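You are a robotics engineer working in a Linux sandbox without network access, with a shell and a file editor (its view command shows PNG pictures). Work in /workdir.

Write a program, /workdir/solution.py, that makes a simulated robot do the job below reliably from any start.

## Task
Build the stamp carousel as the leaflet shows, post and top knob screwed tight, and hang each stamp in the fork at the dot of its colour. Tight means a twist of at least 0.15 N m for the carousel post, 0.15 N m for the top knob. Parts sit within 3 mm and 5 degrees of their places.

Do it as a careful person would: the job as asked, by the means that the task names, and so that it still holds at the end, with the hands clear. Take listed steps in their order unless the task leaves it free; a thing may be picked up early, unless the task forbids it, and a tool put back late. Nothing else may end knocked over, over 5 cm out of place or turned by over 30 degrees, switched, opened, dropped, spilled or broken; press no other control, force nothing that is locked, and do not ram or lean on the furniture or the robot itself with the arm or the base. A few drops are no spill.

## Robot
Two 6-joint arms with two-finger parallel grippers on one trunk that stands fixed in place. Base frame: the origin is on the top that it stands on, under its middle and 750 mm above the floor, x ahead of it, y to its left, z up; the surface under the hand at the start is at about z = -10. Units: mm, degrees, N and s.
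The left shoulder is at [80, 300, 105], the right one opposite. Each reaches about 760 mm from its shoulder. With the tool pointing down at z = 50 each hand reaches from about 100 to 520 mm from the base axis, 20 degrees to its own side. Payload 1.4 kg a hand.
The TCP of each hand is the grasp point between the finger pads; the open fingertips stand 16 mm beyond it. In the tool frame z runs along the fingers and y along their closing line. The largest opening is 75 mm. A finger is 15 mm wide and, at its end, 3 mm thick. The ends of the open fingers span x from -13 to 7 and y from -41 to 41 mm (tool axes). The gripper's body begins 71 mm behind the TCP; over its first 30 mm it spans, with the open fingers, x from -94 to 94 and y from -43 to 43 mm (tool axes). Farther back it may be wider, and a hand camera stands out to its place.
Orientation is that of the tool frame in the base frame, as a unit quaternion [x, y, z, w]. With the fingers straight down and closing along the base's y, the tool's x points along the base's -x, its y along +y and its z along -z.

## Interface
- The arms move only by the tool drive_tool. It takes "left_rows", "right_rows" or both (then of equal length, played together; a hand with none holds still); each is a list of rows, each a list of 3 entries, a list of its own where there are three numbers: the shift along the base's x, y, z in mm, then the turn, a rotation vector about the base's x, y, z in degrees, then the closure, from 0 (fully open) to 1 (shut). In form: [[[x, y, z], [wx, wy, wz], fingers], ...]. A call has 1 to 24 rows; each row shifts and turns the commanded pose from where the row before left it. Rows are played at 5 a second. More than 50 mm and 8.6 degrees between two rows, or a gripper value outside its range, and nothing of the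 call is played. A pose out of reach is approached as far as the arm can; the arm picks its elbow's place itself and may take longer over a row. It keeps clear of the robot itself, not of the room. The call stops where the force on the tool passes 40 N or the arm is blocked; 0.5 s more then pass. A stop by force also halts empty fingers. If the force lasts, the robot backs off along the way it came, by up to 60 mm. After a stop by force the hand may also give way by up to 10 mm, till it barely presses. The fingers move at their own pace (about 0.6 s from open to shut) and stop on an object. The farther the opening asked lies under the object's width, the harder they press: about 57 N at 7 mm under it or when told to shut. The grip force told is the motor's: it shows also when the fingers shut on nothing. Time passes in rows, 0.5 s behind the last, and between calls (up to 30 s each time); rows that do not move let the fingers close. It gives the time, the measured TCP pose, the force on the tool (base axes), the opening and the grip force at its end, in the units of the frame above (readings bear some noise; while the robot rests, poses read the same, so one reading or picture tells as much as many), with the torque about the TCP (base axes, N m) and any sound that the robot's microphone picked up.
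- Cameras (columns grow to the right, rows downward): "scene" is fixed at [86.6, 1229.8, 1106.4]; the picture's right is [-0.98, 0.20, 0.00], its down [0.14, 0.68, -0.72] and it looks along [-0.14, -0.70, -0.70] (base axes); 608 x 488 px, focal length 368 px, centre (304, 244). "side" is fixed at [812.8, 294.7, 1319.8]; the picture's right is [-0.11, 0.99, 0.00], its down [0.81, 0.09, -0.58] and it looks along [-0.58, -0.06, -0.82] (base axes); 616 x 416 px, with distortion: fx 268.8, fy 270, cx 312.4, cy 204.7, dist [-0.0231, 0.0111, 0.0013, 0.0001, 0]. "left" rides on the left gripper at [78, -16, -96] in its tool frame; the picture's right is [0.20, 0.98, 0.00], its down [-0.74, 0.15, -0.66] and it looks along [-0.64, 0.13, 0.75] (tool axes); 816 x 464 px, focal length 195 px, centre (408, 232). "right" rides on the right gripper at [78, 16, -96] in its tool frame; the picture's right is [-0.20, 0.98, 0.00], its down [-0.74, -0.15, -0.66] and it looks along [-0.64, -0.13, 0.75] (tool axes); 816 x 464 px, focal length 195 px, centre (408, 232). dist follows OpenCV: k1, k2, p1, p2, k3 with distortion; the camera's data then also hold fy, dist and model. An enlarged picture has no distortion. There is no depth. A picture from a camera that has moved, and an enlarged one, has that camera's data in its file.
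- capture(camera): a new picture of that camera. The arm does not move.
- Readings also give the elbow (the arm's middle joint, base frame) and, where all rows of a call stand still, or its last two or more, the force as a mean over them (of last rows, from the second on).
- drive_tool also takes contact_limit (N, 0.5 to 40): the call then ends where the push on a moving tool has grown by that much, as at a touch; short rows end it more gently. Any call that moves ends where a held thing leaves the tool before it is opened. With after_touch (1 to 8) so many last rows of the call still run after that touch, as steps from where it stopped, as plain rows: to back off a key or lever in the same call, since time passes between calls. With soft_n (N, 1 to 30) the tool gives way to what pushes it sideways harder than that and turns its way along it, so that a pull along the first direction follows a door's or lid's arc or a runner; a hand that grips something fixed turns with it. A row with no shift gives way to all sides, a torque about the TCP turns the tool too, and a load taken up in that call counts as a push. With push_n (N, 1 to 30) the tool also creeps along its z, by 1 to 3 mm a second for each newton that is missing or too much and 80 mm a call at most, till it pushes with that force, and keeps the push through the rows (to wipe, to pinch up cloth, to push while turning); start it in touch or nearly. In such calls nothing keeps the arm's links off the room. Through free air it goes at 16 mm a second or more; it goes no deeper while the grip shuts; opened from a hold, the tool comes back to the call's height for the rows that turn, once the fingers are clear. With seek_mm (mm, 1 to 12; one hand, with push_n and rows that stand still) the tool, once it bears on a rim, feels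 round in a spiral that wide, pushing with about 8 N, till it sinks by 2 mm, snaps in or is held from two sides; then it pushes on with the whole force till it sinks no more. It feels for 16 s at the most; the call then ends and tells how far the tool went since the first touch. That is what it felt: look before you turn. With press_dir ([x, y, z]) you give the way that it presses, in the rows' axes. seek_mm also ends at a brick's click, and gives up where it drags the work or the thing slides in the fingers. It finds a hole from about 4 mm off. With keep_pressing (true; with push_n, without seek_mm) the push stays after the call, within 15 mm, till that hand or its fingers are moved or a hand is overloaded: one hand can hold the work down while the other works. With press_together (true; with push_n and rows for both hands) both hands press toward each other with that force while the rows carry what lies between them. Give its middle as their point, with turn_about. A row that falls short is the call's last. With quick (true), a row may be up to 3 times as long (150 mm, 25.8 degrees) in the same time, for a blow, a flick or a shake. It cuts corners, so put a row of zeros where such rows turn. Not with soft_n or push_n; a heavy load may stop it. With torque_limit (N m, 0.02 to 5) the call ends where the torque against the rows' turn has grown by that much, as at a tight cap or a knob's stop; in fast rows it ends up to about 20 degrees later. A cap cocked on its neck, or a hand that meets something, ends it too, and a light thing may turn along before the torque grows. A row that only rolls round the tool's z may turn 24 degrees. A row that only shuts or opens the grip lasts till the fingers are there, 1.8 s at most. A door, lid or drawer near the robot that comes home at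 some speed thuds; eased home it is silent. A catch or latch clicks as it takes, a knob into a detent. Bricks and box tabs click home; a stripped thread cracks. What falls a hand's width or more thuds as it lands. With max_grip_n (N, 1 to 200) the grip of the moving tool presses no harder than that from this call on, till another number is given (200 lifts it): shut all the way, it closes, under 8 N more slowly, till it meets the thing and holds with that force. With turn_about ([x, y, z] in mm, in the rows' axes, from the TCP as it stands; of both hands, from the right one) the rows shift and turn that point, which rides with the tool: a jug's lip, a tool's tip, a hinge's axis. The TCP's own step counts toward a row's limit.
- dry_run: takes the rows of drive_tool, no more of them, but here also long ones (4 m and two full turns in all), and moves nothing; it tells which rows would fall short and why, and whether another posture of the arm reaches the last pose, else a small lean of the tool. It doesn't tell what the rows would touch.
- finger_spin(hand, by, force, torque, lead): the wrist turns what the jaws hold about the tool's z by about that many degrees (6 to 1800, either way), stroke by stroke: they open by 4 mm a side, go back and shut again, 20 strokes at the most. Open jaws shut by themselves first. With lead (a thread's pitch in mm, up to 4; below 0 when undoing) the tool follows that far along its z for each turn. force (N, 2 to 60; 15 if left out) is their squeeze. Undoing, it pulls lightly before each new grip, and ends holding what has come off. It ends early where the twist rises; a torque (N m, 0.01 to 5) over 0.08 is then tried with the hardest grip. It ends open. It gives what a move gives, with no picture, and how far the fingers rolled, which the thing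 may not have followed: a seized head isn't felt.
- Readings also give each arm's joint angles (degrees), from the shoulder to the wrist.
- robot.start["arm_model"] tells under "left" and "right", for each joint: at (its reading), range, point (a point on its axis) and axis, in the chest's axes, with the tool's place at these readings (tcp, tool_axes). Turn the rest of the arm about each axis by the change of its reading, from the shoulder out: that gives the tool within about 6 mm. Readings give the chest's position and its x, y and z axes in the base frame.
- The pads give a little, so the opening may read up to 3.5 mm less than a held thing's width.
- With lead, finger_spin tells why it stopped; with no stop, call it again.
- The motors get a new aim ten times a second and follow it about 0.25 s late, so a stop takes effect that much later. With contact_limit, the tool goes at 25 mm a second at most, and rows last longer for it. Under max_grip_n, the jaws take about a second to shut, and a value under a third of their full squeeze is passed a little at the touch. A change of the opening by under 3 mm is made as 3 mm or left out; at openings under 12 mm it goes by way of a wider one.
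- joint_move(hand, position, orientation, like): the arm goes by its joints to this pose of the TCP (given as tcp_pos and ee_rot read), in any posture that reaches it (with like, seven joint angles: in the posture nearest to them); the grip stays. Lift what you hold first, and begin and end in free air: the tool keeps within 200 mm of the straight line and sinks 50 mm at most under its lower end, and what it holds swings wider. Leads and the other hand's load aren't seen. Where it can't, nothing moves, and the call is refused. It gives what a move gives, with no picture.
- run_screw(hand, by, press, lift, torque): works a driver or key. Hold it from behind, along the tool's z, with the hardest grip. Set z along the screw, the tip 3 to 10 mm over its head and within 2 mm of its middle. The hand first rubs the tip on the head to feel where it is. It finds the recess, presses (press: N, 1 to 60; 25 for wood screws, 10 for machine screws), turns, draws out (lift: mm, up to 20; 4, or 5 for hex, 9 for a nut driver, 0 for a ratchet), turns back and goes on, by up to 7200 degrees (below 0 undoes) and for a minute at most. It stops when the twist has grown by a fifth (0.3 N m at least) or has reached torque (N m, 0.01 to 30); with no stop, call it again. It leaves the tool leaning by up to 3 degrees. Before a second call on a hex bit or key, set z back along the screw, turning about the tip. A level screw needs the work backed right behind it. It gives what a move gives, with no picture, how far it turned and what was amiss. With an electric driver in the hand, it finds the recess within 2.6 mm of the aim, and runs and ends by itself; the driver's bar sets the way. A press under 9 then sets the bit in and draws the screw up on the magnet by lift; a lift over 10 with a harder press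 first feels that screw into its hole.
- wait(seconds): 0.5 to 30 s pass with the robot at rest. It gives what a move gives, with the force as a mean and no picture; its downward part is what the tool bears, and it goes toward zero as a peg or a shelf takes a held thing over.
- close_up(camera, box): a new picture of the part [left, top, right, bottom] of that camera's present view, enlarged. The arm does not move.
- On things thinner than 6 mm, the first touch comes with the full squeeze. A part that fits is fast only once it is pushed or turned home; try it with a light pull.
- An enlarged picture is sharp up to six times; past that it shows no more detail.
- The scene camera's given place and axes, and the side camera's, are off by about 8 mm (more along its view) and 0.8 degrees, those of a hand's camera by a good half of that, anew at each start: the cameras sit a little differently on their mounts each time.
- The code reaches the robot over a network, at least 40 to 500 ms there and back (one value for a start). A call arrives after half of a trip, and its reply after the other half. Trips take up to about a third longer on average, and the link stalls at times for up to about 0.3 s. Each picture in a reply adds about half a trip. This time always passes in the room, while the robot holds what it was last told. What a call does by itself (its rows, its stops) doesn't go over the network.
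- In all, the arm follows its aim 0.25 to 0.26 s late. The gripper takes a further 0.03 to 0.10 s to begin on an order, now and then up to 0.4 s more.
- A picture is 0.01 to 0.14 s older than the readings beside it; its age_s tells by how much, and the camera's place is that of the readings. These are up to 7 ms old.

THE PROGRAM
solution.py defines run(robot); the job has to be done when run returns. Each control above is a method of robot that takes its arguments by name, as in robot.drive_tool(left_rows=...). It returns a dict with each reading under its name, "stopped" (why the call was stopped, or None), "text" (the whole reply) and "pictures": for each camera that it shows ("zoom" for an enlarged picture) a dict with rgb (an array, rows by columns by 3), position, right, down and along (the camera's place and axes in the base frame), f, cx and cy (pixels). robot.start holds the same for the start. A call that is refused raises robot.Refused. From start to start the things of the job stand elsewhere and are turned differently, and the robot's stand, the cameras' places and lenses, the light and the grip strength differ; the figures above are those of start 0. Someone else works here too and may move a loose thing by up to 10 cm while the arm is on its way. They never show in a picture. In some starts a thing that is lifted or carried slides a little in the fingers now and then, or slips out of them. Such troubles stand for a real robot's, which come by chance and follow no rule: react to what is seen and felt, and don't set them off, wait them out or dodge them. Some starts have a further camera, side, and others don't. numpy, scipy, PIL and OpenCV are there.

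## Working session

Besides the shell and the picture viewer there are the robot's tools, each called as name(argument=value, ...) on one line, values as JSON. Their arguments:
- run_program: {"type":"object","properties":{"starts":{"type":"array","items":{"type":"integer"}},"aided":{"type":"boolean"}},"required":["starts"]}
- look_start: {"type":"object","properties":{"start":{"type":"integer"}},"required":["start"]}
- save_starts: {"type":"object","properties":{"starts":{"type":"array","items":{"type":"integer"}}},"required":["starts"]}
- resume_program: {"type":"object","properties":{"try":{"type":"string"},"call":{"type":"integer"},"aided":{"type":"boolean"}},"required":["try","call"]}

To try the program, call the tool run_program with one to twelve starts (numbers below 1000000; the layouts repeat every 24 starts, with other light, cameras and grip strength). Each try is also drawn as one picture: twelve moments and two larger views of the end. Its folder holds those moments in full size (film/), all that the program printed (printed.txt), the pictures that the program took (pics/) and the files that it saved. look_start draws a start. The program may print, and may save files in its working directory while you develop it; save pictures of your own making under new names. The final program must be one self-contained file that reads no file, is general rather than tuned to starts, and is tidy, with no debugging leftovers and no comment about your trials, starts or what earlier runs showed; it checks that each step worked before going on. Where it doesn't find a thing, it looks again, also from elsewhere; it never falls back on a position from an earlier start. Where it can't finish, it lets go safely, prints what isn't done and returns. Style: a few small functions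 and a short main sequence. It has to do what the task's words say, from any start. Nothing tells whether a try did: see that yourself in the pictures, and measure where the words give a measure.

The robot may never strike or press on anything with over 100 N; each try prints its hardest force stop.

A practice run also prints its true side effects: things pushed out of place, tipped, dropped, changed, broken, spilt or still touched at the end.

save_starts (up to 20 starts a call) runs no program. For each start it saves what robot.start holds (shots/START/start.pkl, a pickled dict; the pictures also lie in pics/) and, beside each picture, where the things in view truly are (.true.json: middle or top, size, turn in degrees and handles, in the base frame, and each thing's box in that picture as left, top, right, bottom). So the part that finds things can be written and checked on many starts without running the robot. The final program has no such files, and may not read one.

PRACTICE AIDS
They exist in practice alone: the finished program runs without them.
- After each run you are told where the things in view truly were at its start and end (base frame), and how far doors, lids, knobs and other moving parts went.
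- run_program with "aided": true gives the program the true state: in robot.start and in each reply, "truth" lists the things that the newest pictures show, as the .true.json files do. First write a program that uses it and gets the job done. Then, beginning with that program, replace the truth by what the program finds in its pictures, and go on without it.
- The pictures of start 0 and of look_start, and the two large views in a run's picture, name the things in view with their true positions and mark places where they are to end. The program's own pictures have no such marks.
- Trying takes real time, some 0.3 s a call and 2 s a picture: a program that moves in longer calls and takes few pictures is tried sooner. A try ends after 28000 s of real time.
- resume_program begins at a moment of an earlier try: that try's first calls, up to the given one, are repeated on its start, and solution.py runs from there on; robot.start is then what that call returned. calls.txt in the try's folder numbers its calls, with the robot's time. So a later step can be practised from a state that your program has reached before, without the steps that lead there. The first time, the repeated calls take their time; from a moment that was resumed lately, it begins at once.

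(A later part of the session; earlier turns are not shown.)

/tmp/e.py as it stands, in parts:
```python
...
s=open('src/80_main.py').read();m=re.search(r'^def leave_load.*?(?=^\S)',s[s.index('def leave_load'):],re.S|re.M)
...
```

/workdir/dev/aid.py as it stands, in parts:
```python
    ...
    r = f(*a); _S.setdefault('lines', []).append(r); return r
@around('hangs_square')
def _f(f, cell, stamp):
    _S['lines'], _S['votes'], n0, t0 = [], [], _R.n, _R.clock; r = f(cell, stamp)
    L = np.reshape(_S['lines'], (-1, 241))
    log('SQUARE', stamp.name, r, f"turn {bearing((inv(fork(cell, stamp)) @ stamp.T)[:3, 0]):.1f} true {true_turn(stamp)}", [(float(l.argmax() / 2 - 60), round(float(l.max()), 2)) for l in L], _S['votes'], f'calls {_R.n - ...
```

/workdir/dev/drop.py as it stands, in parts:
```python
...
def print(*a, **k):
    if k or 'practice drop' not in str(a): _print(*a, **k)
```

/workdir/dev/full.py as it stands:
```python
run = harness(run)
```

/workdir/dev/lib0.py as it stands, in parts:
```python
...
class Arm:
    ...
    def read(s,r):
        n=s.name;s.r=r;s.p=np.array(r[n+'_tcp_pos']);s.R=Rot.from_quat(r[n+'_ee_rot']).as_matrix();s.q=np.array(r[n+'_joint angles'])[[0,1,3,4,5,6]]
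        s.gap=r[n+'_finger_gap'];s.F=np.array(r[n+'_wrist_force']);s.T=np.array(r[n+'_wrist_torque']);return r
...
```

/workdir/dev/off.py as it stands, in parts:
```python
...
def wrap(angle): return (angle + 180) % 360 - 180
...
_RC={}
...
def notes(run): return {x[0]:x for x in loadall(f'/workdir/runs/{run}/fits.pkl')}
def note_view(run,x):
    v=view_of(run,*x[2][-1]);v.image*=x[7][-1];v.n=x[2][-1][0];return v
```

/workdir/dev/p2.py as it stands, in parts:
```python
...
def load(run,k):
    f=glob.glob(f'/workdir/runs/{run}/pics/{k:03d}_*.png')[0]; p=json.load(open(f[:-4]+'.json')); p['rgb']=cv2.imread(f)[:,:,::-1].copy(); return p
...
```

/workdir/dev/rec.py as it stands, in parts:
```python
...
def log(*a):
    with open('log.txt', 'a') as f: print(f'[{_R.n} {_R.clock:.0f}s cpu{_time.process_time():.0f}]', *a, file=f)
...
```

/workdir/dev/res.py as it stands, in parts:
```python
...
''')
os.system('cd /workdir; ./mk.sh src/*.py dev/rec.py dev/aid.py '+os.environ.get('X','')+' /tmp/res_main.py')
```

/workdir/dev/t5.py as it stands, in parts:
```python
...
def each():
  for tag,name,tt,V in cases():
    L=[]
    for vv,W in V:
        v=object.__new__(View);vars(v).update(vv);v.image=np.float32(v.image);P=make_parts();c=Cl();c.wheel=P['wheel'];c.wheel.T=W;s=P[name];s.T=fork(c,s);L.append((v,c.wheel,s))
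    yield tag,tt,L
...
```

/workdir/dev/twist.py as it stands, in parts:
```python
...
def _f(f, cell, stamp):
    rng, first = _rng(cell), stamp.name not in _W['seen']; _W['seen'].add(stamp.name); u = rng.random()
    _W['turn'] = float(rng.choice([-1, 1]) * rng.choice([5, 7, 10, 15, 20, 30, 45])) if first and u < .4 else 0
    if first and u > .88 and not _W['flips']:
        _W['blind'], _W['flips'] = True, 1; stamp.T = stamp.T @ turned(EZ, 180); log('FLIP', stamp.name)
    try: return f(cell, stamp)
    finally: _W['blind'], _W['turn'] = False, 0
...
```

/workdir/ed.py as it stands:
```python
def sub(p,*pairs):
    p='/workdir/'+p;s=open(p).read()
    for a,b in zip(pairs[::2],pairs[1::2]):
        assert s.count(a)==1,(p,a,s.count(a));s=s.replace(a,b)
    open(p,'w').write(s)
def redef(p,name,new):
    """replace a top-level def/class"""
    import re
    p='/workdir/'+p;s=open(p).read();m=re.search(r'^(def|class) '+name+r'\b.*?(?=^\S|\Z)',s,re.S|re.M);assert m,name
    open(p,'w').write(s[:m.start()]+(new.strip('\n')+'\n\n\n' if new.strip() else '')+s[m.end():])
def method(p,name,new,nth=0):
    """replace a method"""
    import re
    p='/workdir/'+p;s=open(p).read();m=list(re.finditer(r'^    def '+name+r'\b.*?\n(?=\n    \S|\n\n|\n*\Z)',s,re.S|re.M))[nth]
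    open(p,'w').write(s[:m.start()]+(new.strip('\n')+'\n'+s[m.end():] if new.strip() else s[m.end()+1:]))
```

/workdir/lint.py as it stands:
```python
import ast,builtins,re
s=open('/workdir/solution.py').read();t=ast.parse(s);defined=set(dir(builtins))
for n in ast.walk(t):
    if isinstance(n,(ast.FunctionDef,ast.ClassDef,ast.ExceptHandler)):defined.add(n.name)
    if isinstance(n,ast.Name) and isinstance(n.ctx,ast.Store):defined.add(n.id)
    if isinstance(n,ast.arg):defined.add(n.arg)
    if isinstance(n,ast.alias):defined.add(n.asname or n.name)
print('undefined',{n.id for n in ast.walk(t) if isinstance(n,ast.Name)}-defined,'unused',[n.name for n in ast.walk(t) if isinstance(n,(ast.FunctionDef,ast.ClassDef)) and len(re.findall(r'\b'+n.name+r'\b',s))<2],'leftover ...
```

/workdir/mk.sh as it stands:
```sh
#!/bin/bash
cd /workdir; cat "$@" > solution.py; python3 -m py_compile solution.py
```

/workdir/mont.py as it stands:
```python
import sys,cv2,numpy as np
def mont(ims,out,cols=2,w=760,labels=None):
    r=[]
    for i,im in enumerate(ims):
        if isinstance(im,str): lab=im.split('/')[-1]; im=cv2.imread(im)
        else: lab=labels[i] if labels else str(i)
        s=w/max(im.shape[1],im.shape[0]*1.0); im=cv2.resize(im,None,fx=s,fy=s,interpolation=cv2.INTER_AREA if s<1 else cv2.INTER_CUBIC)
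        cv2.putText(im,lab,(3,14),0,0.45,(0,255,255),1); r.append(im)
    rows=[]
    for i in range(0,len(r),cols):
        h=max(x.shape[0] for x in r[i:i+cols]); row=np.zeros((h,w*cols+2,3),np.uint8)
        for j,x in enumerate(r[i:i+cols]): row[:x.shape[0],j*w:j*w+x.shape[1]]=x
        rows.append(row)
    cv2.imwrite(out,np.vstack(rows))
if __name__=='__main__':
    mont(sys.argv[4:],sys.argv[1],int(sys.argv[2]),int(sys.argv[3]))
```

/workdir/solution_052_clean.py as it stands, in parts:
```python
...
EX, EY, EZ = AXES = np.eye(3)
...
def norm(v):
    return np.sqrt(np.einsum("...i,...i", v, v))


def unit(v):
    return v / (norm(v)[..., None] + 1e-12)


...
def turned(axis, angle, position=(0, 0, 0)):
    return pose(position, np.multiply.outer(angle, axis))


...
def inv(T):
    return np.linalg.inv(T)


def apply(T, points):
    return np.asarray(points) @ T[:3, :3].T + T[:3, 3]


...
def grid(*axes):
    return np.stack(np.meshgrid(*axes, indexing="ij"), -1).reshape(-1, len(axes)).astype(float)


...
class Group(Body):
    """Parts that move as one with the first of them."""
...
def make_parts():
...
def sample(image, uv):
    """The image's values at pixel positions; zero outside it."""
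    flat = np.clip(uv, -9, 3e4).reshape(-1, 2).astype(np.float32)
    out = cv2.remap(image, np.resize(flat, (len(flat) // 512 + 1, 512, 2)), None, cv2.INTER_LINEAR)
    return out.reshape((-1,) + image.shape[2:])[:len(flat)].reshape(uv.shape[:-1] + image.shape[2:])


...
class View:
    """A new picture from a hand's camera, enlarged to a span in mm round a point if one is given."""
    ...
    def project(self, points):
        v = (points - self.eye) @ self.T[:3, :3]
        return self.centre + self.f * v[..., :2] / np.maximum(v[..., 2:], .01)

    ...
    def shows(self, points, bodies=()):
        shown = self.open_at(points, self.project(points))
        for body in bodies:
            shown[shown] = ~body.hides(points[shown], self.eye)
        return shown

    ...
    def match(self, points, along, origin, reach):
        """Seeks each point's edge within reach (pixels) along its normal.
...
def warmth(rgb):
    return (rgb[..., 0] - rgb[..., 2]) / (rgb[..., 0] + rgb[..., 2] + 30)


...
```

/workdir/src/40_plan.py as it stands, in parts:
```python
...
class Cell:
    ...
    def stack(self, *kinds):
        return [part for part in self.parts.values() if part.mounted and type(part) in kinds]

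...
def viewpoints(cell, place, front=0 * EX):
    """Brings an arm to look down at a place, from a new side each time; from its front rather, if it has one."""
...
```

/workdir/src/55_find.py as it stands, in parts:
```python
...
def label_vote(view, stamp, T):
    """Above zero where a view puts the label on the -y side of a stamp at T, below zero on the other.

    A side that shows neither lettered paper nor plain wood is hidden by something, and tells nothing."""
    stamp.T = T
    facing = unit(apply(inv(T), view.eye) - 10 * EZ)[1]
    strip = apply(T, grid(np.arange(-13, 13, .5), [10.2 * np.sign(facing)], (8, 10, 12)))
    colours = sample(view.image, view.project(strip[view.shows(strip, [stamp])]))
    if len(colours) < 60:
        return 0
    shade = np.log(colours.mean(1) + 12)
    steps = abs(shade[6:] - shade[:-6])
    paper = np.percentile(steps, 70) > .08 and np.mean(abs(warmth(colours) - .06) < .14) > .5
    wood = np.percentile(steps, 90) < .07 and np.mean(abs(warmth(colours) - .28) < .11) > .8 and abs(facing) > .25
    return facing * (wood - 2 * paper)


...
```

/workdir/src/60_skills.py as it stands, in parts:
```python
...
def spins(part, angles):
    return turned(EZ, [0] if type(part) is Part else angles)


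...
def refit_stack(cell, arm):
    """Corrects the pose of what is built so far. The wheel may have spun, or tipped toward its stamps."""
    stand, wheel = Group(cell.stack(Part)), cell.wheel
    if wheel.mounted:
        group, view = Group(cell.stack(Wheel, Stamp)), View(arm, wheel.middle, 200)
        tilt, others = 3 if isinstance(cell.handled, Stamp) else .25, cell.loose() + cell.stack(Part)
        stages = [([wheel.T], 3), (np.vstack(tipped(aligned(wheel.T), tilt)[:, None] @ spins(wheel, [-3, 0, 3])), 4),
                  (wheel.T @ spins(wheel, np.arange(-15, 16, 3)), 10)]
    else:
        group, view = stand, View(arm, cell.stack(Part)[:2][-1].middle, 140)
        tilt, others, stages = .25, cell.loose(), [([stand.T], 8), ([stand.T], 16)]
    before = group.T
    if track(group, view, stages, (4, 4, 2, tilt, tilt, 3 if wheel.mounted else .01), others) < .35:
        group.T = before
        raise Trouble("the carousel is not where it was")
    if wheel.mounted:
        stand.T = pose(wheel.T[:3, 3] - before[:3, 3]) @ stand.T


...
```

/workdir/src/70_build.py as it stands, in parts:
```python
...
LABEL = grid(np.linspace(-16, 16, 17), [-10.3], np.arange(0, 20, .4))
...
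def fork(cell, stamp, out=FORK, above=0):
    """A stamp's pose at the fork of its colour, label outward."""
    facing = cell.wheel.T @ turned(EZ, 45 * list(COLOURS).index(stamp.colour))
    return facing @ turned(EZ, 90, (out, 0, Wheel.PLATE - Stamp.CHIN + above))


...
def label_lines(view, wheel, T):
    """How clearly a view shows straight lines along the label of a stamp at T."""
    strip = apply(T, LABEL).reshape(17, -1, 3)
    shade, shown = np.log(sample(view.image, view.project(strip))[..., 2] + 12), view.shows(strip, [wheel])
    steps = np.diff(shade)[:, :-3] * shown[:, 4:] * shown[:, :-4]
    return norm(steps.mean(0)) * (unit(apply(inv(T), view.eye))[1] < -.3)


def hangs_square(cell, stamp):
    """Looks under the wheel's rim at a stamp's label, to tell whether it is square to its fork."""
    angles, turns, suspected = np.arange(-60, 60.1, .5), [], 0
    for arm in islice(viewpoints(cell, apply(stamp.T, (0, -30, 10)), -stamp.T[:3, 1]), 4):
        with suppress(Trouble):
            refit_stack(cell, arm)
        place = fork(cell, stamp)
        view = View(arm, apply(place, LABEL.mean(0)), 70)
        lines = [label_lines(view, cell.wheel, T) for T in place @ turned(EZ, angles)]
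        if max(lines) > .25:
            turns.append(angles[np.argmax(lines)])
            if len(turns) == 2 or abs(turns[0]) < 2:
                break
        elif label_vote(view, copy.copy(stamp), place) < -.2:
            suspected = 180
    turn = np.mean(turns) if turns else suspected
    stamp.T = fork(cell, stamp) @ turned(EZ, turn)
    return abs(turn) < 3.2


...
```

```bash
cd /workdir/dev; sed -n 120,150p off.py; cat > t7.py <<'EOF'
from off import *
import off,re,t5
def cases():
  if os.path.exists('/tmp/t7.pkl'):return pickle.load(open('/tmp/t7.pkl','rb'))
  C=[]
  for d in sorted(glob.glob('/workdir/runs/05[013]_*')+glob.glob('/workdir/runs/048_*')):
    if not os.path.exists(d+'/fits.pkl'):continue
    run=d.split('/')[-1];off._RC.clear();N=notes(run)
    for l in open(d+'/log.txt'):
        m=re.match(r'.* #(\d+) (refit|examine) (\w+ stamp) (\S+) .* lean (\S+) .* err \[(.*)\] y(\S+) t(\S+)',l)
        if not m or float(m[5])>4 or float(m[8])>4 or norm(np.array(m[6].split(),float))>12:continue
        y=float(m[7])
        if 8<abs(y)<172:continue
        x=N[int(m[1])]
        try:v=note_view(run,x)
        except Exception:continue
        v.image=v.image.round().clip(0,255).astype(np.uint8);v.arm=None
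        C.append((run+':'+m[1],vars(v),x[1][0][0],x[1][0][1]@turned(EZ,180*(abs(y)>90))))
  pickle.dump(C,open('/tmp/t7.pkl','wb'));return C
def vote(view,stamp,T,rows,wc,ww):
    stamp.T = T
    facing = unit(apply(inv(T), view.eye) - 10 * EZ)[1]
    strip = apply(T, grid(np.arange(-13, 13, .5), [10.2 * np.sign(facing)], rows))
    colours = sample(view.image, view.project(strip[view.shows(strip, [stamp])]))
    if len(colours) < 60:
        return 0
    shade = np.log(colours.mean(1) + 12)
    steps = abs(shade[6:] - shade[:-6])
    paper = np.percentile(steps, 70) > .08 and np.mean(abs(warmth(colours) - .06) < .14) > .5
    wood = np.percentile(steps, 90) < .07 and np.mean(abs(warmth(colours) - wc) < ww) > .8 and abs(facing) > .25
    return facing * (wood - 2 * paper)
V=[((8,10,12),.28,.11),((8.7,10,11.3),.3,.13),((9,10,11),.3,.13)]
A=[]
for tag,vv,n,T in cases():
    v=object.__new__(View);vars(v).update(vv);v.image=np.float32(v.image);s=make_parts()[n]
    A.append([vote(v,s,T,*p) for p in V])
    if min(A[-1])<-.2:print(tag,n,A[-1])
A=np.array(A);print('loose',len(A),'right',(A>.2).sum(0),'wrong',(A<-.2).sum(0))
A=np.array([[vote(v,copy.copy(s),s.T@turned(EZ,tt),*p) for p in V] for tag,tt,L in t5.each() for v,w,s in L]);print('hung',len(A),'right',(A>.2).sum(0),'wrong',(A<-.2).sum(0))
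EOF
time python3 t7.py
```

```text
    _RC.clear();return cell,views,T
def zooms(run,name):
    D=pickle.load(open(f'/workdir/runs/{run}/out.pkl','rb'));V=[]
    for n,arm,v in D['views']:
        if n==name:V.append(view_of(run,*v));V[-1].image*=D['balance'][arm];V[-1].arm.name=arm
    t=D['truth'].get(name)
    if t:
        t['at']=apply(D['G'],t['centre']);t['T']=D['G']@turned(EZ,t['yaw'],(*t['centre'][:2],t['foot_top_z'][0]))
    return V,t
def revive(s, robot=None, made=None):
    made = {} if made is None else made
    if isinstance(s, tuple) and len(s) == 4 and isinstance(s[0], str) and s[0] == 'obj':
        if s[2] not in made:
            o = made[s[2]] = object.__new__(globals()[s[1]]); vars(o).update(revive(s[3], robot, made))
            if s[1] == 'Arm': o.robot = robot
            if getattr(o,'name','') in make_parts():
                keep={k:vars(o)[k] for k in('T','in_hand','mounted') if k in vars(o)};o.__dict__=dict(vars(make_parts()[o.name]),**keep)
        return made[s[2]]
    if isinstance(s, list): return [revive(x, robot, made) for x in s]
    if isinstance(s, dict): return {k: revive(v, robot, made) for k, v in s.items()}
    return s
def states(run): return loadall(f'/workdir/runs/{run}/states.pkl')
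def notes(run): return {x[0]:x for x in loadall(f'/workdir/runs/{run}/fits.pkl')}
def note_view(run,x):
    v=view_of(run,*x[2][-1]);v.image*=x[7][-1];v.n=x[2][-1][0];return vbash: 22166 Killed                     python3 t7.py

real	2m7.312s
user	0m49.915s
sys	0m37.536s
```

```bash
cd /workdir/dev; rm -f /tmp/t7.pkl; python3 - <<'EOF'
s=open('t7.py').read()
s=s.replace("  if os.path.exists('/tmp/t7.pkl'):return pickle.load(open('/tmp/t7.pkl','rb'))\n  C=[]\n","")
s=s.replace("        v.image=v.image.round().clip(0,255).astype(np.uint8);v.arm=None\n        C.append(","        yield (").replace("  pickle.dump(C,open('/tmp/t7.pkl','wb'));return C\n","")
open('t7.py','w').write(s)
EOF
time python3 t7.py
```

```text
loose 2126 right [1547 1558 1560] wrong [0 0 0]
hung 492 right [431 433 435] wrong [2 2 2]
real	1m7.295s
user	0m58.195s
sys	0m6.062s
```

```bash
cd /workdir/dev; cat > t8.py <<'EOF'
from t5 import *
R={};ims=[]
for tag,tt,L in each():
    for v,w,s in L:
        if abs(tt)>3:continue
        z=np.arange(2,18,1.);c=sample(v.image,v.project(apply(s.T,grid(np.arange(-13,13,.5),[-10.2],z)))).reshape(52,-1,3)
        sh=np.log(c.mean(-1)+12);R.setdefault(s.colour,[]).append((abs(sh[2:]-sh[:-2])>.08).mean(0))
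print(z)
for k,r in R.items():print(k,np.mean(r,0).round(2))
EOF
python3 t8.py
```

```text
[ 2.  3.  4.  5.  6.  7.  8.  9. 10. 11. 12. 13. 14. 15. 16. 17.]
yellow [0.03 0.04 0.03 0.02 0.01 0.   0.05 0.17 0.62 0.74 0.74 0.76 0.68 0.63 0.35 0.  ]
green [0.03 0.02 0.02 0.02 0.   0.   0.2  0.54 0.7  0.77 0.8  0.8  0.78 0.62 0.19 0.02]
red [0.06 0.06 0.06 0.04 0.03 0.01 0.   0.09 0.52 0.85 0.84 0.8  0.77 0.54 0.03 0.  ]
black [0.07 0.05 0.06 0.03 0.01 0.01 0.03 0.05 0.18 0.73 0.77 0.72 0.74 0.46 0.   0.01]
orange [0.09 0.09 0.07 0.02 0.03 0.07 0.13 0.31 0.71 0.76 0.77 0.78 0.72 0.71 0.51 0.  ]
white [0.12 0.11 0.07 0.03 0.02 0.15 0.25 0.39 0.62 0.62 0.63 0.65 0.5  0.4  0.25 0.04]
purple [0.11 0.09 0.06 0.06 0.03 0.02 0.06 0.18 0.58 0.6  0.6  0.62 0.55 0.57 0.47 0.06]
blue [0.02 0.02 0.01 0.01 0.   0.03 0.32 0.53 0.65 0.65 0.67 0.77 0.82 0.55 0.22 0.  ]
```

```bash
cd /workdir/dev; sed -i 's/^V=.*/V=[((8,10,12),.28,.11),((9,11,13),.3,.13),((10,12,14),.3,.13),((11,12.5,14),.3,.13),((10,11.5,13),.3,.13)]/' t7.py; time python3 t7.py
```

```text
loose 2126 right [1547 1543 1518 1494 1541] wrong [0 0 0 0 0]
hung 492 right [431 483 482 481 483] wrong [2 2 2 2 2]
real	1m10.851s
user	1m5.557s
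sys	0m3.650s
```

```bash
cd /workdir; PYTHONPATH=/workdir python3 - <<'EOF'
from ed import *
sub('src/55_find.py','(8, 10, 12)))','(9, 11, 13)))','abs(warmth(colours) - .28) < .11','abs(warmth(colours) - .3) < .13')
sub('src/60_skills.py','''                  (wheel.T @ spins(wheel, np.arange(-15, 16, 3)), 10)]''','''                  (wheel.T @ spins(wheel, np.arange(-15, 16, 3)), 10), ([wheel.T], 18)]''')
redef('src/70_build.py','hangs_square','''def hangs_square(cell, stamp):
    """Looks under the wheel's rim at a stamp's label, to tell whether it faces straight out of its fork."""
    carousel, angles = Group(cell.stack(Part, Wheel, Stamp)), np.arange(-90, 90.1, .5)
    known, lines, side, turn = carousel.T, 0 * angles, 0, 0
    for arm in islice(viewpoints(cell, apply(stamp.T, (0, -30, 10)), -stamp.T[:3, 1]), 4):
        with suppress(Trouble):
            refit_stack(cell, arm)
            place, view = fork(cell, stamp), View(arm, apply(stamp.T, LABEL.mean(0)), 70)
            lines += [label_lines(view, cell.wheel, T) for T in place @ turned(EZ, angles)]
            if lines.max() > .3:
                side += label_vote(view, stamp, place @ turned(EZ, angles[lines.argmax()]))
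                turn = angles[lines.argmax()] + 180 * (side < -.2)
        carousel.T = known
        if abs(side) > .8 and (abs(turn) < 2 or lines.max() > 1.2):
            break
    stamp.T = fork(cell, stamp) @ turned(EZ, turn)
    return abs(turn) < 3.2
''')
sub('dev/aid.py',"(-1, 241)","(-1, 361)","l.argmax() / 2 - 60","l.argmax() / 2 - 90")
EOF
sed -n '/^def label_lines/,/^def install/p' src/70_build.py
cd dev; cat > t6.py <<'EOF'
from t5 import *
E=[];n=0
for tag,tt,L in each():
    angles=np.arange(-90,90.1,.5);lines=0*angles;side=turn=0;done=False
    for i,(v,w,s) in enumerate(L):
        place=s.T;lines+=[label_lines(v,w,T) for T in place@turned(EZ,angles)]
        if lines.max()>.3:
            side+=label_vote(v,s,place@turned(EZ,angles[lines.argmax()]));turn=angles[lines.argmax()]+180*(side<-.2)
        if abs(side)>.8 and (abs(turn)<2 or lines.max()>1.2):done=True;break
    e=wrap(turn-tt);E.append(e);n+=not done and abs(tt)<90
    if abs(e)>1.6:print(tag,s.name,tt,turn,round(side,2),lines.max().round(2),done,len(L))
print(len(E),np.std([e for e in E if abs(e)<5]),n)
EOF
python3 t6.py
```

```text
def label_lines(view, wheel, T):
    """How clearly a view shows straight lines along the label of a stamp at T."""
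    strip = apply(T, LABEL).reshape(17, -1, 3)
    shade, shown = np.log(sample(view.image, view.project(strip))[..., 2] + 12), view.shows(strip, [wheel])
    steps = np.diff(shade)[:, :-3] * shown[:, 4:] * shown[:, :-4]
    return norm(steps.mean(0)) * (unit(apply(inv(T), view.eye))[1] < -.3)


def hangs_square(cell, stamp):
    """Looks under the wheel's rim at a stamp's label, to tell whether it faces straight out of its fork."""
    carousel, angles = Group(cell.stack(Part, Wheel, Stamp)), np.arange(-90, 90.1, .5)
    known, lines, side, turn = carousel.T, 0 * angles, 0, 0
    for arm in islice(viewpoints(cell, apply(stamp.T, (0, -30, 10)), -stamp.T[:3, 1]), 4):
        with suppress(Trouble):
            refit_stack(cell, arm)
            place, view = fork(cell, stamp), View(arm, apply(stamp.T, LABEL.mean(0)), 70)
            lines += [label_lines(view, cell.wheel, T) for T in place @ turned(EZ, angles)]
            if lines.max() > .3:
                side += label_vote(view, stamp, place @ turned(EZ, angles[lines.argmax()]))
                turn = angles[lines.argmax()] + 180 * (side < -.2)
        carousel.T = known
        if abs(side) > .8 and (abs(turn) < 2 or lines.max() > 1.2):
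            break
    stamp.T = fork(cell, stamp) @ turned(EZ, turn)
    return abs(turn) < 3.2


def install(cell, part):
8:1089 blue stamp 179.0 181.5 -0.78 0.54 False 1
396 0.5230915994802355 7
```

```bash
cd /workdir; sed -i 's/rng.choice(\[5, 7, 10, 15, 20, 30, 45\])) if first and u < .4/rng.choice([5, 8, 20, 45, 60, 90])) if first and u < .3/; s/u > .88/u > .7/' dev/twist.py; ./mk.sh src/*.py; python3 lint.py; awk 'length>120' solution.py; ./mk.sh src/*.py dev/rec.py dev/aid.py dev/twist.py dev/full.py; rm -rf src_bak53pre; cp -r src src_bak54; df -h /workdir | tail -1
```

```text
undefined set() unused ['run'] leftovers []
/dev/vda        252G   30G   52G  37% /
```

run_program(starts=[3,9,12,14,18,21], aided=true)

```text
start 3: the program ran to its end; ended at 3427 s after 1325 calls; force stops 1, the hardest at 49 N; side effects: none; picture: runs/054_start3/film.png
truly, at the start (base frame, mm): carousel foot middle [395.0, 155.0, 8.0], turned 43.0 degrees; brass collar middle [455.0, 247.0, 0.0], turned -110.0 degrees; red urgent stamp middle [237.0, -94.0, 32.0], turned -125.0 degrees; blue copy stamp middle [284.0, 76.0, 29.0], turned -156.0 degrees; green paid stamp middle [285.0, -130.0, 32.0], turned -107.0 degrees; yellow draft stamp middle [209.0, 71.0, 32.0], turned -132.0 degrees; purple filed stamp middle [166.0, -61.0, 29.0], turned -164.0 degrees; white sent stamp middle [330.0, -64.0, 32.0], turned -55.0 degrees; orange void stamp middle [131.0, 54.0, 30.0], turned -21.0 degrees; black checked stamp middle [290.0, 13.0, 32.0], turned 57.0 degrees; stamp wheel middle [624.0, 292.0, 12.0], turned -134.0 degrees; nylon spacer middle [447.0, 499.0, -1.0], turned -162.0 degrees; carousel post middle [611.0, 154.0, 53.0], turned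 -134.0 degrees; top knob middle [403.0, 554.0, 7.0], turned -179.0 degrees; carousel parts board middle [593.0, 297.0, 4.0], turned -134.0 degrees; stamp board middle [251.0, -17.0, -2.0], turned -132.0 degrees
truly, at the end (base frame, mm): carousel foot middle [395.0, 155.0, 8.0], turned 43.0 degrees; red urgent stamp middle [390.0, 221.0, 66.0], turned -175.0 degrees; blue copy stamp middle [343.0, 200.0, 66.0], turned -131.0 degrees; green paid stamp middle [328.0, 149.0, 66.0], turned -85.0 degrees; yellow draft stamp middle [351.0, 104.0, 65.0], turned -41.0 degrees; purple filed stamp middle [400.0, 85.0, 66.0], turned 3.0 degrees; white sent stamp middle [446.0, 110.0, 66.0], turned 50.0 degrees; orange void stamp middle [462.0, 158.0, 66.0], turned 95.0 degrees; black checked stamp middle [439.0, 205.0, 66.0], turned 139.0 degrees; stamp wheel middle [395.0, 154.0, 83.0], turned -176.0 degrees; nylon spacer middle [395.0, 154.0, 97.0], turned 146.0 degrees; top knob middle [395.0, 155.0, 116.0], turned 119.0 degrees; stamp board middle [254.0, -20.0, -2.0], turned -133.0 degrees; carousel parts board middle [592.0, 297.0, 4.0], turned -134.0 degrees; carousel leaflet middle [604.0, -57.0, 127.0], turned -134.0 degrees; network board middle [411.0, -295.0, -262.0], turned -134.0 degrees
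Setback with the post: stopped in row 7 (left hand): the held thing left the tool; the commanded pose is now the measured one
The post is tightened with 0.23 N m.
Setback with the wheel: stopped in row 6 (left hand): the held thing left the tool; the commanded pose is now the measured one
The knob is tightened with 0.52 N m.
Setback with the yellow stamp: the yellow stamp hangs askew
Setback with the green stamp: the green stamp hangs askew
Setback with the orange stamp: stopped in row 6 (left hand): the held thing left the tool; the commanded pose is now the measured one
Setback with the orange stamp: the orange stamp faces the other way
Setback with the orange stamp: stopped in row 5 (left hand): the force on the tool passed its limit at 49 N (the readings are from after the stop); the commanded pose is now the measured one
The carousel is built and all stamps hang.

start 9: the program ran to its end; ended at 2923 s after 1077 calls; force stops 0; side effects: none; picture: runs/054_start9/film.png
truly, at the start (base frame, mm): carousel foot middle [393.0, 160.0, 5.0], turned -148.0 degrees; brass collar middle [506.0, 178.0, -3.0], turned 87.0 degrees; red urgent stamp middle [204.0, -50.0, 29.0], turned 143.0 degrees; blue copy stamp middle [301.0, 112.0, 21.0], turned 152.0 degrees; green paid stamp middle [271.0, -105.0, 29.0], turned 58.0 degrees; yellow draft stamp middle [222.0, 97.0, 29.0], turned -141.0 degrees; purple filed stamp middle [183.0, 12.0, 29.0], turned 26.0 degrees; white sent stamp middle [337.0, 61.0, 21.0], turned 120.0 degrees; orange void stamp middle [54.0, 145.0, 21.0], turned 4.0 degrees; black checked stamp middle [250.0, 38.0, 29.0], turned -176.0 degrees; stamp wheel middle [653.0, 278.0, 9.0], turned -138.0 degrees; nylon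 spacer middle [548.0, 497.0, -4.0], turned 13.0 degrees; carousel post middle [574.0, 121.0, 0.0], turned 48.0 degrees; top knob middle [596.0, 417.0, 12.0], turned -136.0 degrees; carousel parts board middle [622.0, 285.0, 1.0], turned -138.0 degrees; stamp board middle [250.0, 4.0, -5.0], turned -141.0 degrees
truly, at the end (base frame, mm): carousel foot middle [393.0, 160.0, 5.0], turned -148.0 degrees; red urgent stamp middle [360.0, 219.0, 63.0], turned -151.0 degrees; blue copy stamp middle [328.0, 179.0, 63.0], turned -107.0 degrees; green paid stamp middle [334.0, 128.0, 63.0], turned -60.0 degrees; yellow draft stamp middle [374.0, 95.0, 63.0], turned -16.0 degrees; purple filed stamp middle [425.0, 101.0, 63.0], turned 29.0 degrees; white sent stamp middle [458.0, 141.0, 63.0], turned 74.0 degrees; orange void stamp middle [452.0, 193.0, 63.0], turned 118.0 degrees; black checked stamp middle [412.0, 226.0, 63.0], turned 165.0 degrees; stamp wheel middle [393.0, 160.0, 80.0], turned -151.0 degrees; nylon spacer middle [392.0, 160.0, 94.0], turned -19.0 degrees; carousel post middle [393.0, 160.0, 58.0], turned 111.0 degrees; top knob middle [393.0, 160.0, 113.0], turned -167.0 degrees; stamp board middle [250.0, 4.0, -5.0], turned -141.0 degrees; carousel leaflet middle [596.0, -87.0, 124.0], turned -141.0 degrees; carousel parts board middle [622.0, 286.0, 1.0], turned -137.0 degrees
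The post is tightened with 0.24 N m.
The knob is tightened with 0.45 N m.
Setback with the blue stamp: the blue stamp hangs askew
Setback with the blue stamp: the blue stamp hangs askew
Setback with the blue stamp: the blue stamp faces the other way
Setback with the black stamp: the black stamp hangs askew
The carousel is built and all stamps hang.

start 12: the program ran to its end; ended at 2682 s after 1035 calls; force stops 0; side effects: none; picture: runs/054_start12/film.png
truly, at the start (base frame, mm): carousel foot middle [373.0, 113.0, 10.0], turned -59.0 degrees; brass collar middle [418.0, 327.0, 9.0], turned -147.0 degrees; red urgent stamp middle [174.0, -28.0, 34.0], turned -141.0 degrees; blue copy stamp middle [224.0, 86.0, 34.0], turned 26.0 degrees; green paid stamp middle [212.0, -74.0, 34.0], turned -141.0 degrees; yellow draft stamp middle [157.0, 113.0, 34.0], turned -141.0 degrees; purple filed stamp middle [136.0, 18.0, 34.0], turned -141.0 degrees; white sent stamp middle [338.0, 14.0, 7.0], turned 144.0 degrees; orange void stamp middle [-4.0, 96.0, 26.0], turned 158.0 degrees; black checked stamp middle [210.0, 15.0, 34.0], turned 53.0 degrees; stamp wheel middle [572.0, 270.0, 13.0], turned -147.0 degrees; nylon spacer middle [498.0, 380.0, 8.0], turned -147.0 degrees; carousel post middle [528.0, 139.0, 54.0], turned -147.0 degrees; top knob middle [449.0, 462.0, 8.0], turned 171.0 degrees; carousel parts board middle [542.0, 282.0, 5.0], turned -147.0 degrees; carousel leaflet middle [539.0, -63.0, 128.0], turned -141.0 degrees
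truly, at the end (base frame, mm): carousel foot middle [373.0, 116.0, 10.0], turned -61.0 degrees; red urgent stamp middle [377.0, 183.0, 67.0], turned 174.0 degrees; blue copy stamp middle [329.0, 167.0, 67.0], turned -140.0 degrees; green paid stamp middle [304.0, 122.0, 67.0], turned -95.0 degrees; yellow draft stamp middle [320.0, 72.0, 67.0], turned -49.0 degrees; purple filed stamp middle [366.0, 49.0, 67.0], turned -5.0 degrees; white sent stamp middle [416.0, 65.0, 67.0], turned 40.0 degrees; orange void stamp middle [440.0, 110.0, 67.0], turned 85.0 degrees; black checked stamp middle [423.0, 160.0, 67.0], turned 130.0 degrees; stamp wheel middle [372.0, 116.0, 84.0], turned 175.0 degrees; nylon spacer middle [373.0, 116.0, 98.0], turned -179.0 degrees; carousel post middle [373.0, 116.0, 62.0], turned -165.0 degrees; top knob middle [373.0, 116.0, 117.0], turned 121.0 degrees; carousel parts board middle [542.0, 282.0, 5.0], turned -147.0 degrees; carousel leaflet middle [539.0, -63.0, 128.0], turned -141.0 degrees; stamp board middle [184.0, 19.0, 0.0], turned -141.0 degrees
The post is tightened with 0.28 N m.
The knob is tightened with 0.39 N m.
Setback with the blue stamp: the blue stamp hangs askew
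Setback with the white stamp: the white stamp hangs askew
Setback with the purple stamp: the purple stamp hangs askew
The carousel is built and all stamps hang.

start 14: the program ran to its end; ended at 2469 s after 930 calls; force stops 0; side effects: none; picture: runs/054_start14/film.png
truly, at the start (base frame, mm): carousel foot middle [352.0, 97.0, 8.0], turned -43.0 degrees; brass collar middle [493.0, 240.0, 7.0], turned -44.0 degrees; red urgent stamp middle [214.0, -61.0, 32.0], turned 61.0 degrees; blue copy stamp middle [240.0, 22.0, 32.0], turned -180.0 degrees; green paid stamp middle [275.0, -97.0, 32.0], turned -133.0 degrees; yellow draft stamp middle [195.0, 82.0, 32.0], turned -133.0 degrees; purple filed stamp middle [176.0, -28.0, 32.0], turned 81.0 degrees; white sent stamp middle [419.0, -12.0, 24.0], turned -122.0 degrees; orange void stamp middle [73.0, 98.0, 24.0], turned 104.0 degrees; black checked stamp middle [297.0, -6.0, 32.0], turned 92.0 degrees; stamp wheel middle [585.0, 313.0, 11.0], turned -133.0 degrees; nylon spacer middle [482.0, 516.0, -2.0], turned -87.0 degrees; carousel post middle [550.0, 92.0, 2.0], turned -89.0 degrees; top knob middle [520.0, 472.0, 14.0], turned 114.0 degrees; carousel parts board middle [553.0, 318.0, 3.0], turned -133.0 degrees; stamp board middle [235.0, -8.0, -2.0], turned -133.0 degrees
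truly, at the end (base frame, mm): carousel foot middle [352.0, 98.0, 8.0], turned -45.0 degrees; red urgent stamp middle [345.0, 165.0, 65.0], turned -175.0 degrees; blue copy stamp middle [299.0, 141.0, 65.0], turned -129.0 degrees; green paid stamp middle [283.0, 92.0, 65.0], turned -85.0 degrees; yellow draft stamp middle [308.0, 46.0, 65.0], turned -39.0 degrees; purple filed stamp middle [358.0, 31.0, 65.0], turned 6.0 degrees; white sent stamp middle [403.0, 56.0, 65.0], turned 51.0 degrees; orange void stamp middle [418.0, 106.0, 65.0], turned 95.0 degrees; black checked stamp middle [395.0, 150.0, 65.0], turned 139.0 degrees; stamp wheel middle [351.0, 98.0, 82.0], turned -175.0 degrees; nylon spacer middle [352.0, 99.0, 96.0], turned -138.0 degrees; carousel post middle [352.0, 98.0, 60.0], turned -79.0 degrees; top knob middle [352.0, 98.0, 115.0], turned 57.0 degrees; stamp board middle [235.0, -8.0, -2.0], turned -133.0 degrees; carousel parts board middle [553.0, 316.0, 3.0], turned -133.0 degrees; carousel leaflet middle [590.0, -52.0, 126.0], turned -133.0 degrees
truly, parts that move: desktop drawer slides from 0 (shut) to 200 (open) mm: 200 at the start, 200 to 200 on the way, 200 at the end
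The post is tightened with 0.24 N m.
The knob is tightened with 0.53 N m.
Setback with the yellow stamp: the yellow stamp hangs askew
Setback with the blue stamp: the blue stamp hangs askew
The carousel is built and all stamps hang.

start 18: the program ran to its end; ended at 2994 s after 1014 calls; force stops 0; side effects: none; picture: runs/054_start18/film.png
truly, at the start (base frame, mm): carousel foot middle [398.0, 145.0, 11.0], turned -131.0 degrees; brass collar middle [422.0, 338.0, 10.0], turned -135.0 degrees; red urgent stamp middle [218.0, -42.0, 35.0], turned -135.0 degrees; blue copy stamp middle [229.0, 54.0, 35.0], turned -135.0 degrees; green paid stamp middle [228.0, -125.0, 31.0], turned 25.0 degrees; yellow draft stamp middle [279.0, 113.0, 27.0], turned -132.0 degrees; purple filed stamp middle [175.0, 0.0, 35.0], turned -135.0 degrees; white sent stamp middle [396.0, -9.0, 27.0], turned -65.0 degrees; orange void stamp middle [80.0, 27.0, 32.0], turned -116.0 degrees; black checked stamp middle [344.0, 51.0, 27.0], turned 140.0 degrees; stamp wheel middle [584.0, 315.0, 14.0], turned -135.0 degrees; nylon spacer middle [560.0, 463.0, 9.0], turned -63.0 degrees; carousel post middle [568.0, 178.0, 55.0], turned -135.0 degrees; top knob middle [410.0, 546.0, 9.0], turned -3.0 degrees; carousel parts board middle [553.0, 320.0, 6.0], turned -135.0 degrees; stamp board middle [224.0, 6.0, 1.0], turned -135.0 degrees
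truly, at the end (base frame, mm): carousel foot middle [398.0, 145.0, 11.0], turned -131.0 degrees; red urgent stamp middle [388.0, 212.0, 68.0], turned -174.0 degrees; blue copy stamp middle [344.0, 186.0, 68.0], turned -127.0 degrees; green paid stamp middle [331.0, 135.0, 68.0], turned -80.0 degrees; yellow draft stamp middle [357.0, 91.0, 68.0], turned -36.0 degrees; purple filed stamp middle [408.0, 79.0, 68.0], turned 8.0 degrees; white sent stamp middle [452.0, 106.0, 68.0], turned 55.0 degrees; orange void stamp middle [464.0, 156.0, 68.0], turned 98.0 degrees; black checked stamp middle [438.0, 199.0, 68.0], turned 143.0 degrees; stamp wheel middle [398.0, 146.0, 85.0], turned -171.0 degrees; nylon spacer middle [398.0, 145.0, 99.0], turned -108.0 degrees; carousel post middle [398.0, 145.0, 63.0], turned -150.0 degrees; top knob middle [398.0, 145.0, 118.0], turned -69.0 degrees; carousel parts board middle [553.0, 321.0, 6.0], turned -135.0 degrees; stamp board middle [224.0, 6.0, 1.0], turned -135.0 degrees; network board middle [340.0, -276.0, -259.0], turned -136.0 degrees
The post is tightened with 0.25 N m.
The knob is tightened with 0.62 N m.
Setback with the green stamp: the green stamp hangs askew
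Setback with the red stamp: the red stamp hangs askew
Setback with the black stamp: the black stamp hangs askew
The carousel is built and all stamps hang.

start 21: the program ran to its end; ended at 2669 s after 1055 calls; force stops 0; side effects: none; picture: runs/054_start21/film.png
truly, at the start (base frame, mm): carousel foot middle [383.0, 155.0, 13.0], turned -128.0 degrees; brass collar middle [426.0, 265.0, 5.0], turned 16.0 degrees; red urgent stamp middle [197.0, -118.0, 10.0], turned 157.0 degrees; blue copy stamp middle [325.0, 60.0, 29.0], turned -140.0 degrees; green paid stamp middle [263.0, -121.0, 37.0], turned -147.0 degrees; yellow draft stamp middle [222.0, 43.0, 37.0], turned -51.0 degrees; purple filed stamp middle [196.0, -9.0, 37.0], turned -137.0 degrees; white sent stamp middle [397.0, 7.0, 29.0], turned 163.0 degrees; orange void stamp middle [156.0, 36.0, 37.0], turned -137.0 degrees; black checked stamp middle [293.0, -1.0, 37.0], turned -137.0 degrees; stamp wheel middle [617.0, 288.0, 17.0], turned -137.0 degrees; nylon spacer middle [481.0, 487.0, 4.0], turned -33.0 degrees; carousel post middle [596.0, 152.0, 58.0], turned -137.0 degrees; top knob middle [598.0, 452.0, 20.0], turned 130.0 degrees; carousel parts board middle [587.0, 295.0, 9.0], turned -137.0 degrees; stamp board middle [244.0, -5.0, 3.0], turned -137.0 degrees
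truly, at the end (base frame, mm): carousel foot middle [382.0, 156.0, 13.0], turned -128.0 degrees; red urgent stamp middle [363.0, 221.0, 71.0], turned -163.0 degrees; blue copy stamp middle [322.0, 188.0, 71.0], turned -119.0 degrees; green paid stamp middle [316.0, 137.0, 71.0], turned -75.0 degrees; yellow draft stamp middle [349.0, 97.0, 71.0], turned -29.0 degrees; purple filed stamp middle [401.0, 90.0, 71.0], turned 16.0 degrees; white sent stamp middle [440.0, 123.0, 71.0], turned 61.0 degrees; orange void stamp middle [447.0, 175.0, 71.0], turned 106.0 degrees; black checked stamp middle [414.0, 214.0, 71.0], turned 153.0 degrees; stamp wheel middle [382.0, 155.0, 88.0], turned -164.0 degrees; nylon spacer middle [382.0, 156.0, 102.0], turned -63.0 degrees; carousel post middle [382.0, 156.0, 66.0], turned -152.0 degrees; top knob middle [382.0, 156.0, 121.0], turned 86.0 degrees; stamp board middle [244.0, -5.0, 3.0], turned -137.0 degrees; carousel parts board middle [587.0, 296.0, 9.0], turned -137.0 degrees; carousel leaflet middle [608.0, -51.0, 132.0], turned -138.0 degrees
truly, parts that move: desktop drawer slides from 0 (shut) to 200 (open) mm: 200 at the start, 200 to 200 on the way, 200 at the end
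The post is tightened with 0.28 N m.
The knob is tightened with 0.41 N m.
Setback with the red stamp: stopped in row 5 (left hand): the held thing left the tool; the commanded pose is now the measured one
Setback with the red stamp: the red stamp is not where it was
Setback with the red stamp: no grasp within reach
Setback with the black stamp: the black stamp hangs askew
The carousel is built and all stamps hang.
```

```bash
cd /workdir; for d in runs/054_*; do echo $d; grep -h 'TWIST\|FLIP\|SQUARE' $d/log.txt | sed -E 's/^\[([0-9]+) [^]]*\]/\1/; s/ stamp//' | grep -v 'True turn -\?[01]\.[05] true -\?[012]\.' | grep -v "False.*inspect" | cut -c1-150; done; grep -n TROUBLE runs/054_start3/log.txt | cut -c1-220
```

```text
runs/054_start12
546 TWIST blue -45.0
559 SQUARE blue False turn -45.0 true -45.0 [(-45.0, 0.67), (-45.0, 0.72)] [0.93, 1.12] calls 6 8s ['install']
736 TWIST white -90.0
757 SQUARE white False turn -89.0 true -90.0 [(-89.0, 0.35), (-12.0, 0.12), (-90.0, 0.0), (-87.5, 0.1)] [0.95, -0.0, 0.0, -0.0] calls 13 19s ['install
896 TWIST purple 5.0
908 SQUARE purple False turn 4.5 true 4.0 [(4.0, 1.0), (4.5, 1.0)] [1.4, 1.36] calls 6 9s ['install']
runs/054_start14
483 FLIP yellow
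534 SQUARE yellow False turn -179.0 true -179.0 [(1.0, 0.42), (1.5, 0.43), (1.0, 0.44)] [-0.75, -0.78, -0.65] calls 9 13s ['install']
643 TWIST blue 60.0
662 SQUARE blue False turn 57.5 true 59.0 [(57.5, 0.43), (59.0, 0.66), (49.5, 0.14), (59.0, 0.91)] [0.62, 0.99, 0.44, 1.41] calls 12 17s ['install']
runs/054_start18
480 FLIP green
513 SQUARE green False turn 178.5 true 178.0 [(-1.5, 0.4), (-1.5, 0.4), (-1.5, 0.44)] [-0.7, -0.69, -0.7] calls 9 13s ['install']
643 TWIST red 20.0
655 SQUARE red False turn 20.0 true 19.0 [(19.5, 0.66), (20.0, 0.81)] [1.32, 1.42] calls 6 10s ['install']
733 SQUARE red True turn -2.0 true -1.0 [(-2.0, 0.67), (-2.0, 0.73)] [1.35, 1.35] calls 6 11s ['install']
756 TWIST black -20.0
768 SQUARE black False turn -21.5 true -22.0 [(-21.5, 0.63), (-21.5, 0.71)] [1.04, 1.26] calls 6 11s ['install']
802 SQUARE red True turn -2.0 true -2.0 [(-2.0, 0.67), (-2.0, 0.72)] [1.35, 1.37] calls 6 13s ['inspect']
987 SQUARE red True turn -2.5 true -3.0 [(-2.5, 0.71), (-2.5, 0.78)] [1.39, 1.41] calls 7 20s ['inspect']
runs/054_start21
809 FLIP black
842 SQUARE black False turn 179.0 true 179.0 [(-1.0, 0.46), (-0.5, 0.43), (-0.5, 0.55)] [-0.69, -0.66, -0.68] calls 9 14s ['install']
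runs/054_start3
596 FLIP yellow
629 SQUARE yellow False turn -179.5 true -179.0 [(0.5, 0.44), (0.5, 0.45), (0.5, 0.47)] [-0.71, -0.74, -0.71] calls 9 14s ['install']
733 TWIST green 60.0
752 SQUARE green False turn 59.0 true 59.0 [(55.5, 0.26), (59.0, 0.72), (-30.5, 0.21), (59.0, 0.81)] [1.19, 0.0, 1.51] calls 12 13s ['install']
runs/054_start9
552 TWIST blue 90.0
572 SQUARE blue False turn -179.5 true 88.0 [(-2.5, 0.16), (1.0, 0.15), (-90.0, 0.27), (88.0, 0.52)] [-0.68, -0.0] calls 12 22s ['install']
659 SQUARE blue False turn -18.0 true -106.0 [(-15.0, 0.13), (-17.0, 0.12), (73.5, 0.31), (-89.0, 0.16)] [-0.0, -0.0] calls 12 20s ['install']
828 FLIP black
867 SQUARE black False turn 176.0 true 176.0 [(-4.0, 0.38), (-4.0, 0.36), (-3.5, 0.44), (-4.0, 0.36)] [-0.73, -0.66, -0.66, -0.66] calls 14 30s ['inst
86:[103 273s cpu86] TROUBLE stopped in row 7 (left hand): the held thing left the tool; the commanded pose is now the measured one ['stack_on', 'fetch', 'pick', 'line', 'through', 'follow', 'drive']
188:[347 941s cpu99] TROUBLE stopped in row 6 (left hand): the held thing left the tool; the commanded pose is now the measured one ['attempt', 'install', 'stack_on', 'fetch', 'travel', 'follow', 'drive']
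333:[629 1814s cpu111] TROUBLE the yellow stamp hangs askew ['run', 'run', 'build', 'attempt', 'install']
411:[752 2098s cpu125] TROUBLE the green stamp hangs askew ['run', 'run', 'build', 'attempt', 'install']
532:[918 2481s cpu146] TROUBLE stopped in row 6 (left hand): the held thing left the tool; the commanded pose is now the measured one ['attempt', 'install', 'hang', 'fetch', 'travel', 'follow', 'drive']
578:[1001 2654s cpu181] TROUBLE the orange stamp faces the other way ['hang', 'fetch', 'set_aside', 'pick', 'clasp', 'reach_for', 'refit']
635:[1091 2875s cpu225] TROUBLE stopped in row 5 (left hand): the force on the tool passed its limit at 49 N (the readings are from after the stop); the commanded pose is now the measured one ['set_aside', 'pick', 'clasp
920:[1319 3414s cpu296] TROUBLE the carousel is not where it was ['run', 'run', 'build', 'attempt', 'inspect', 'hangs_square', 'refit_stack']
```

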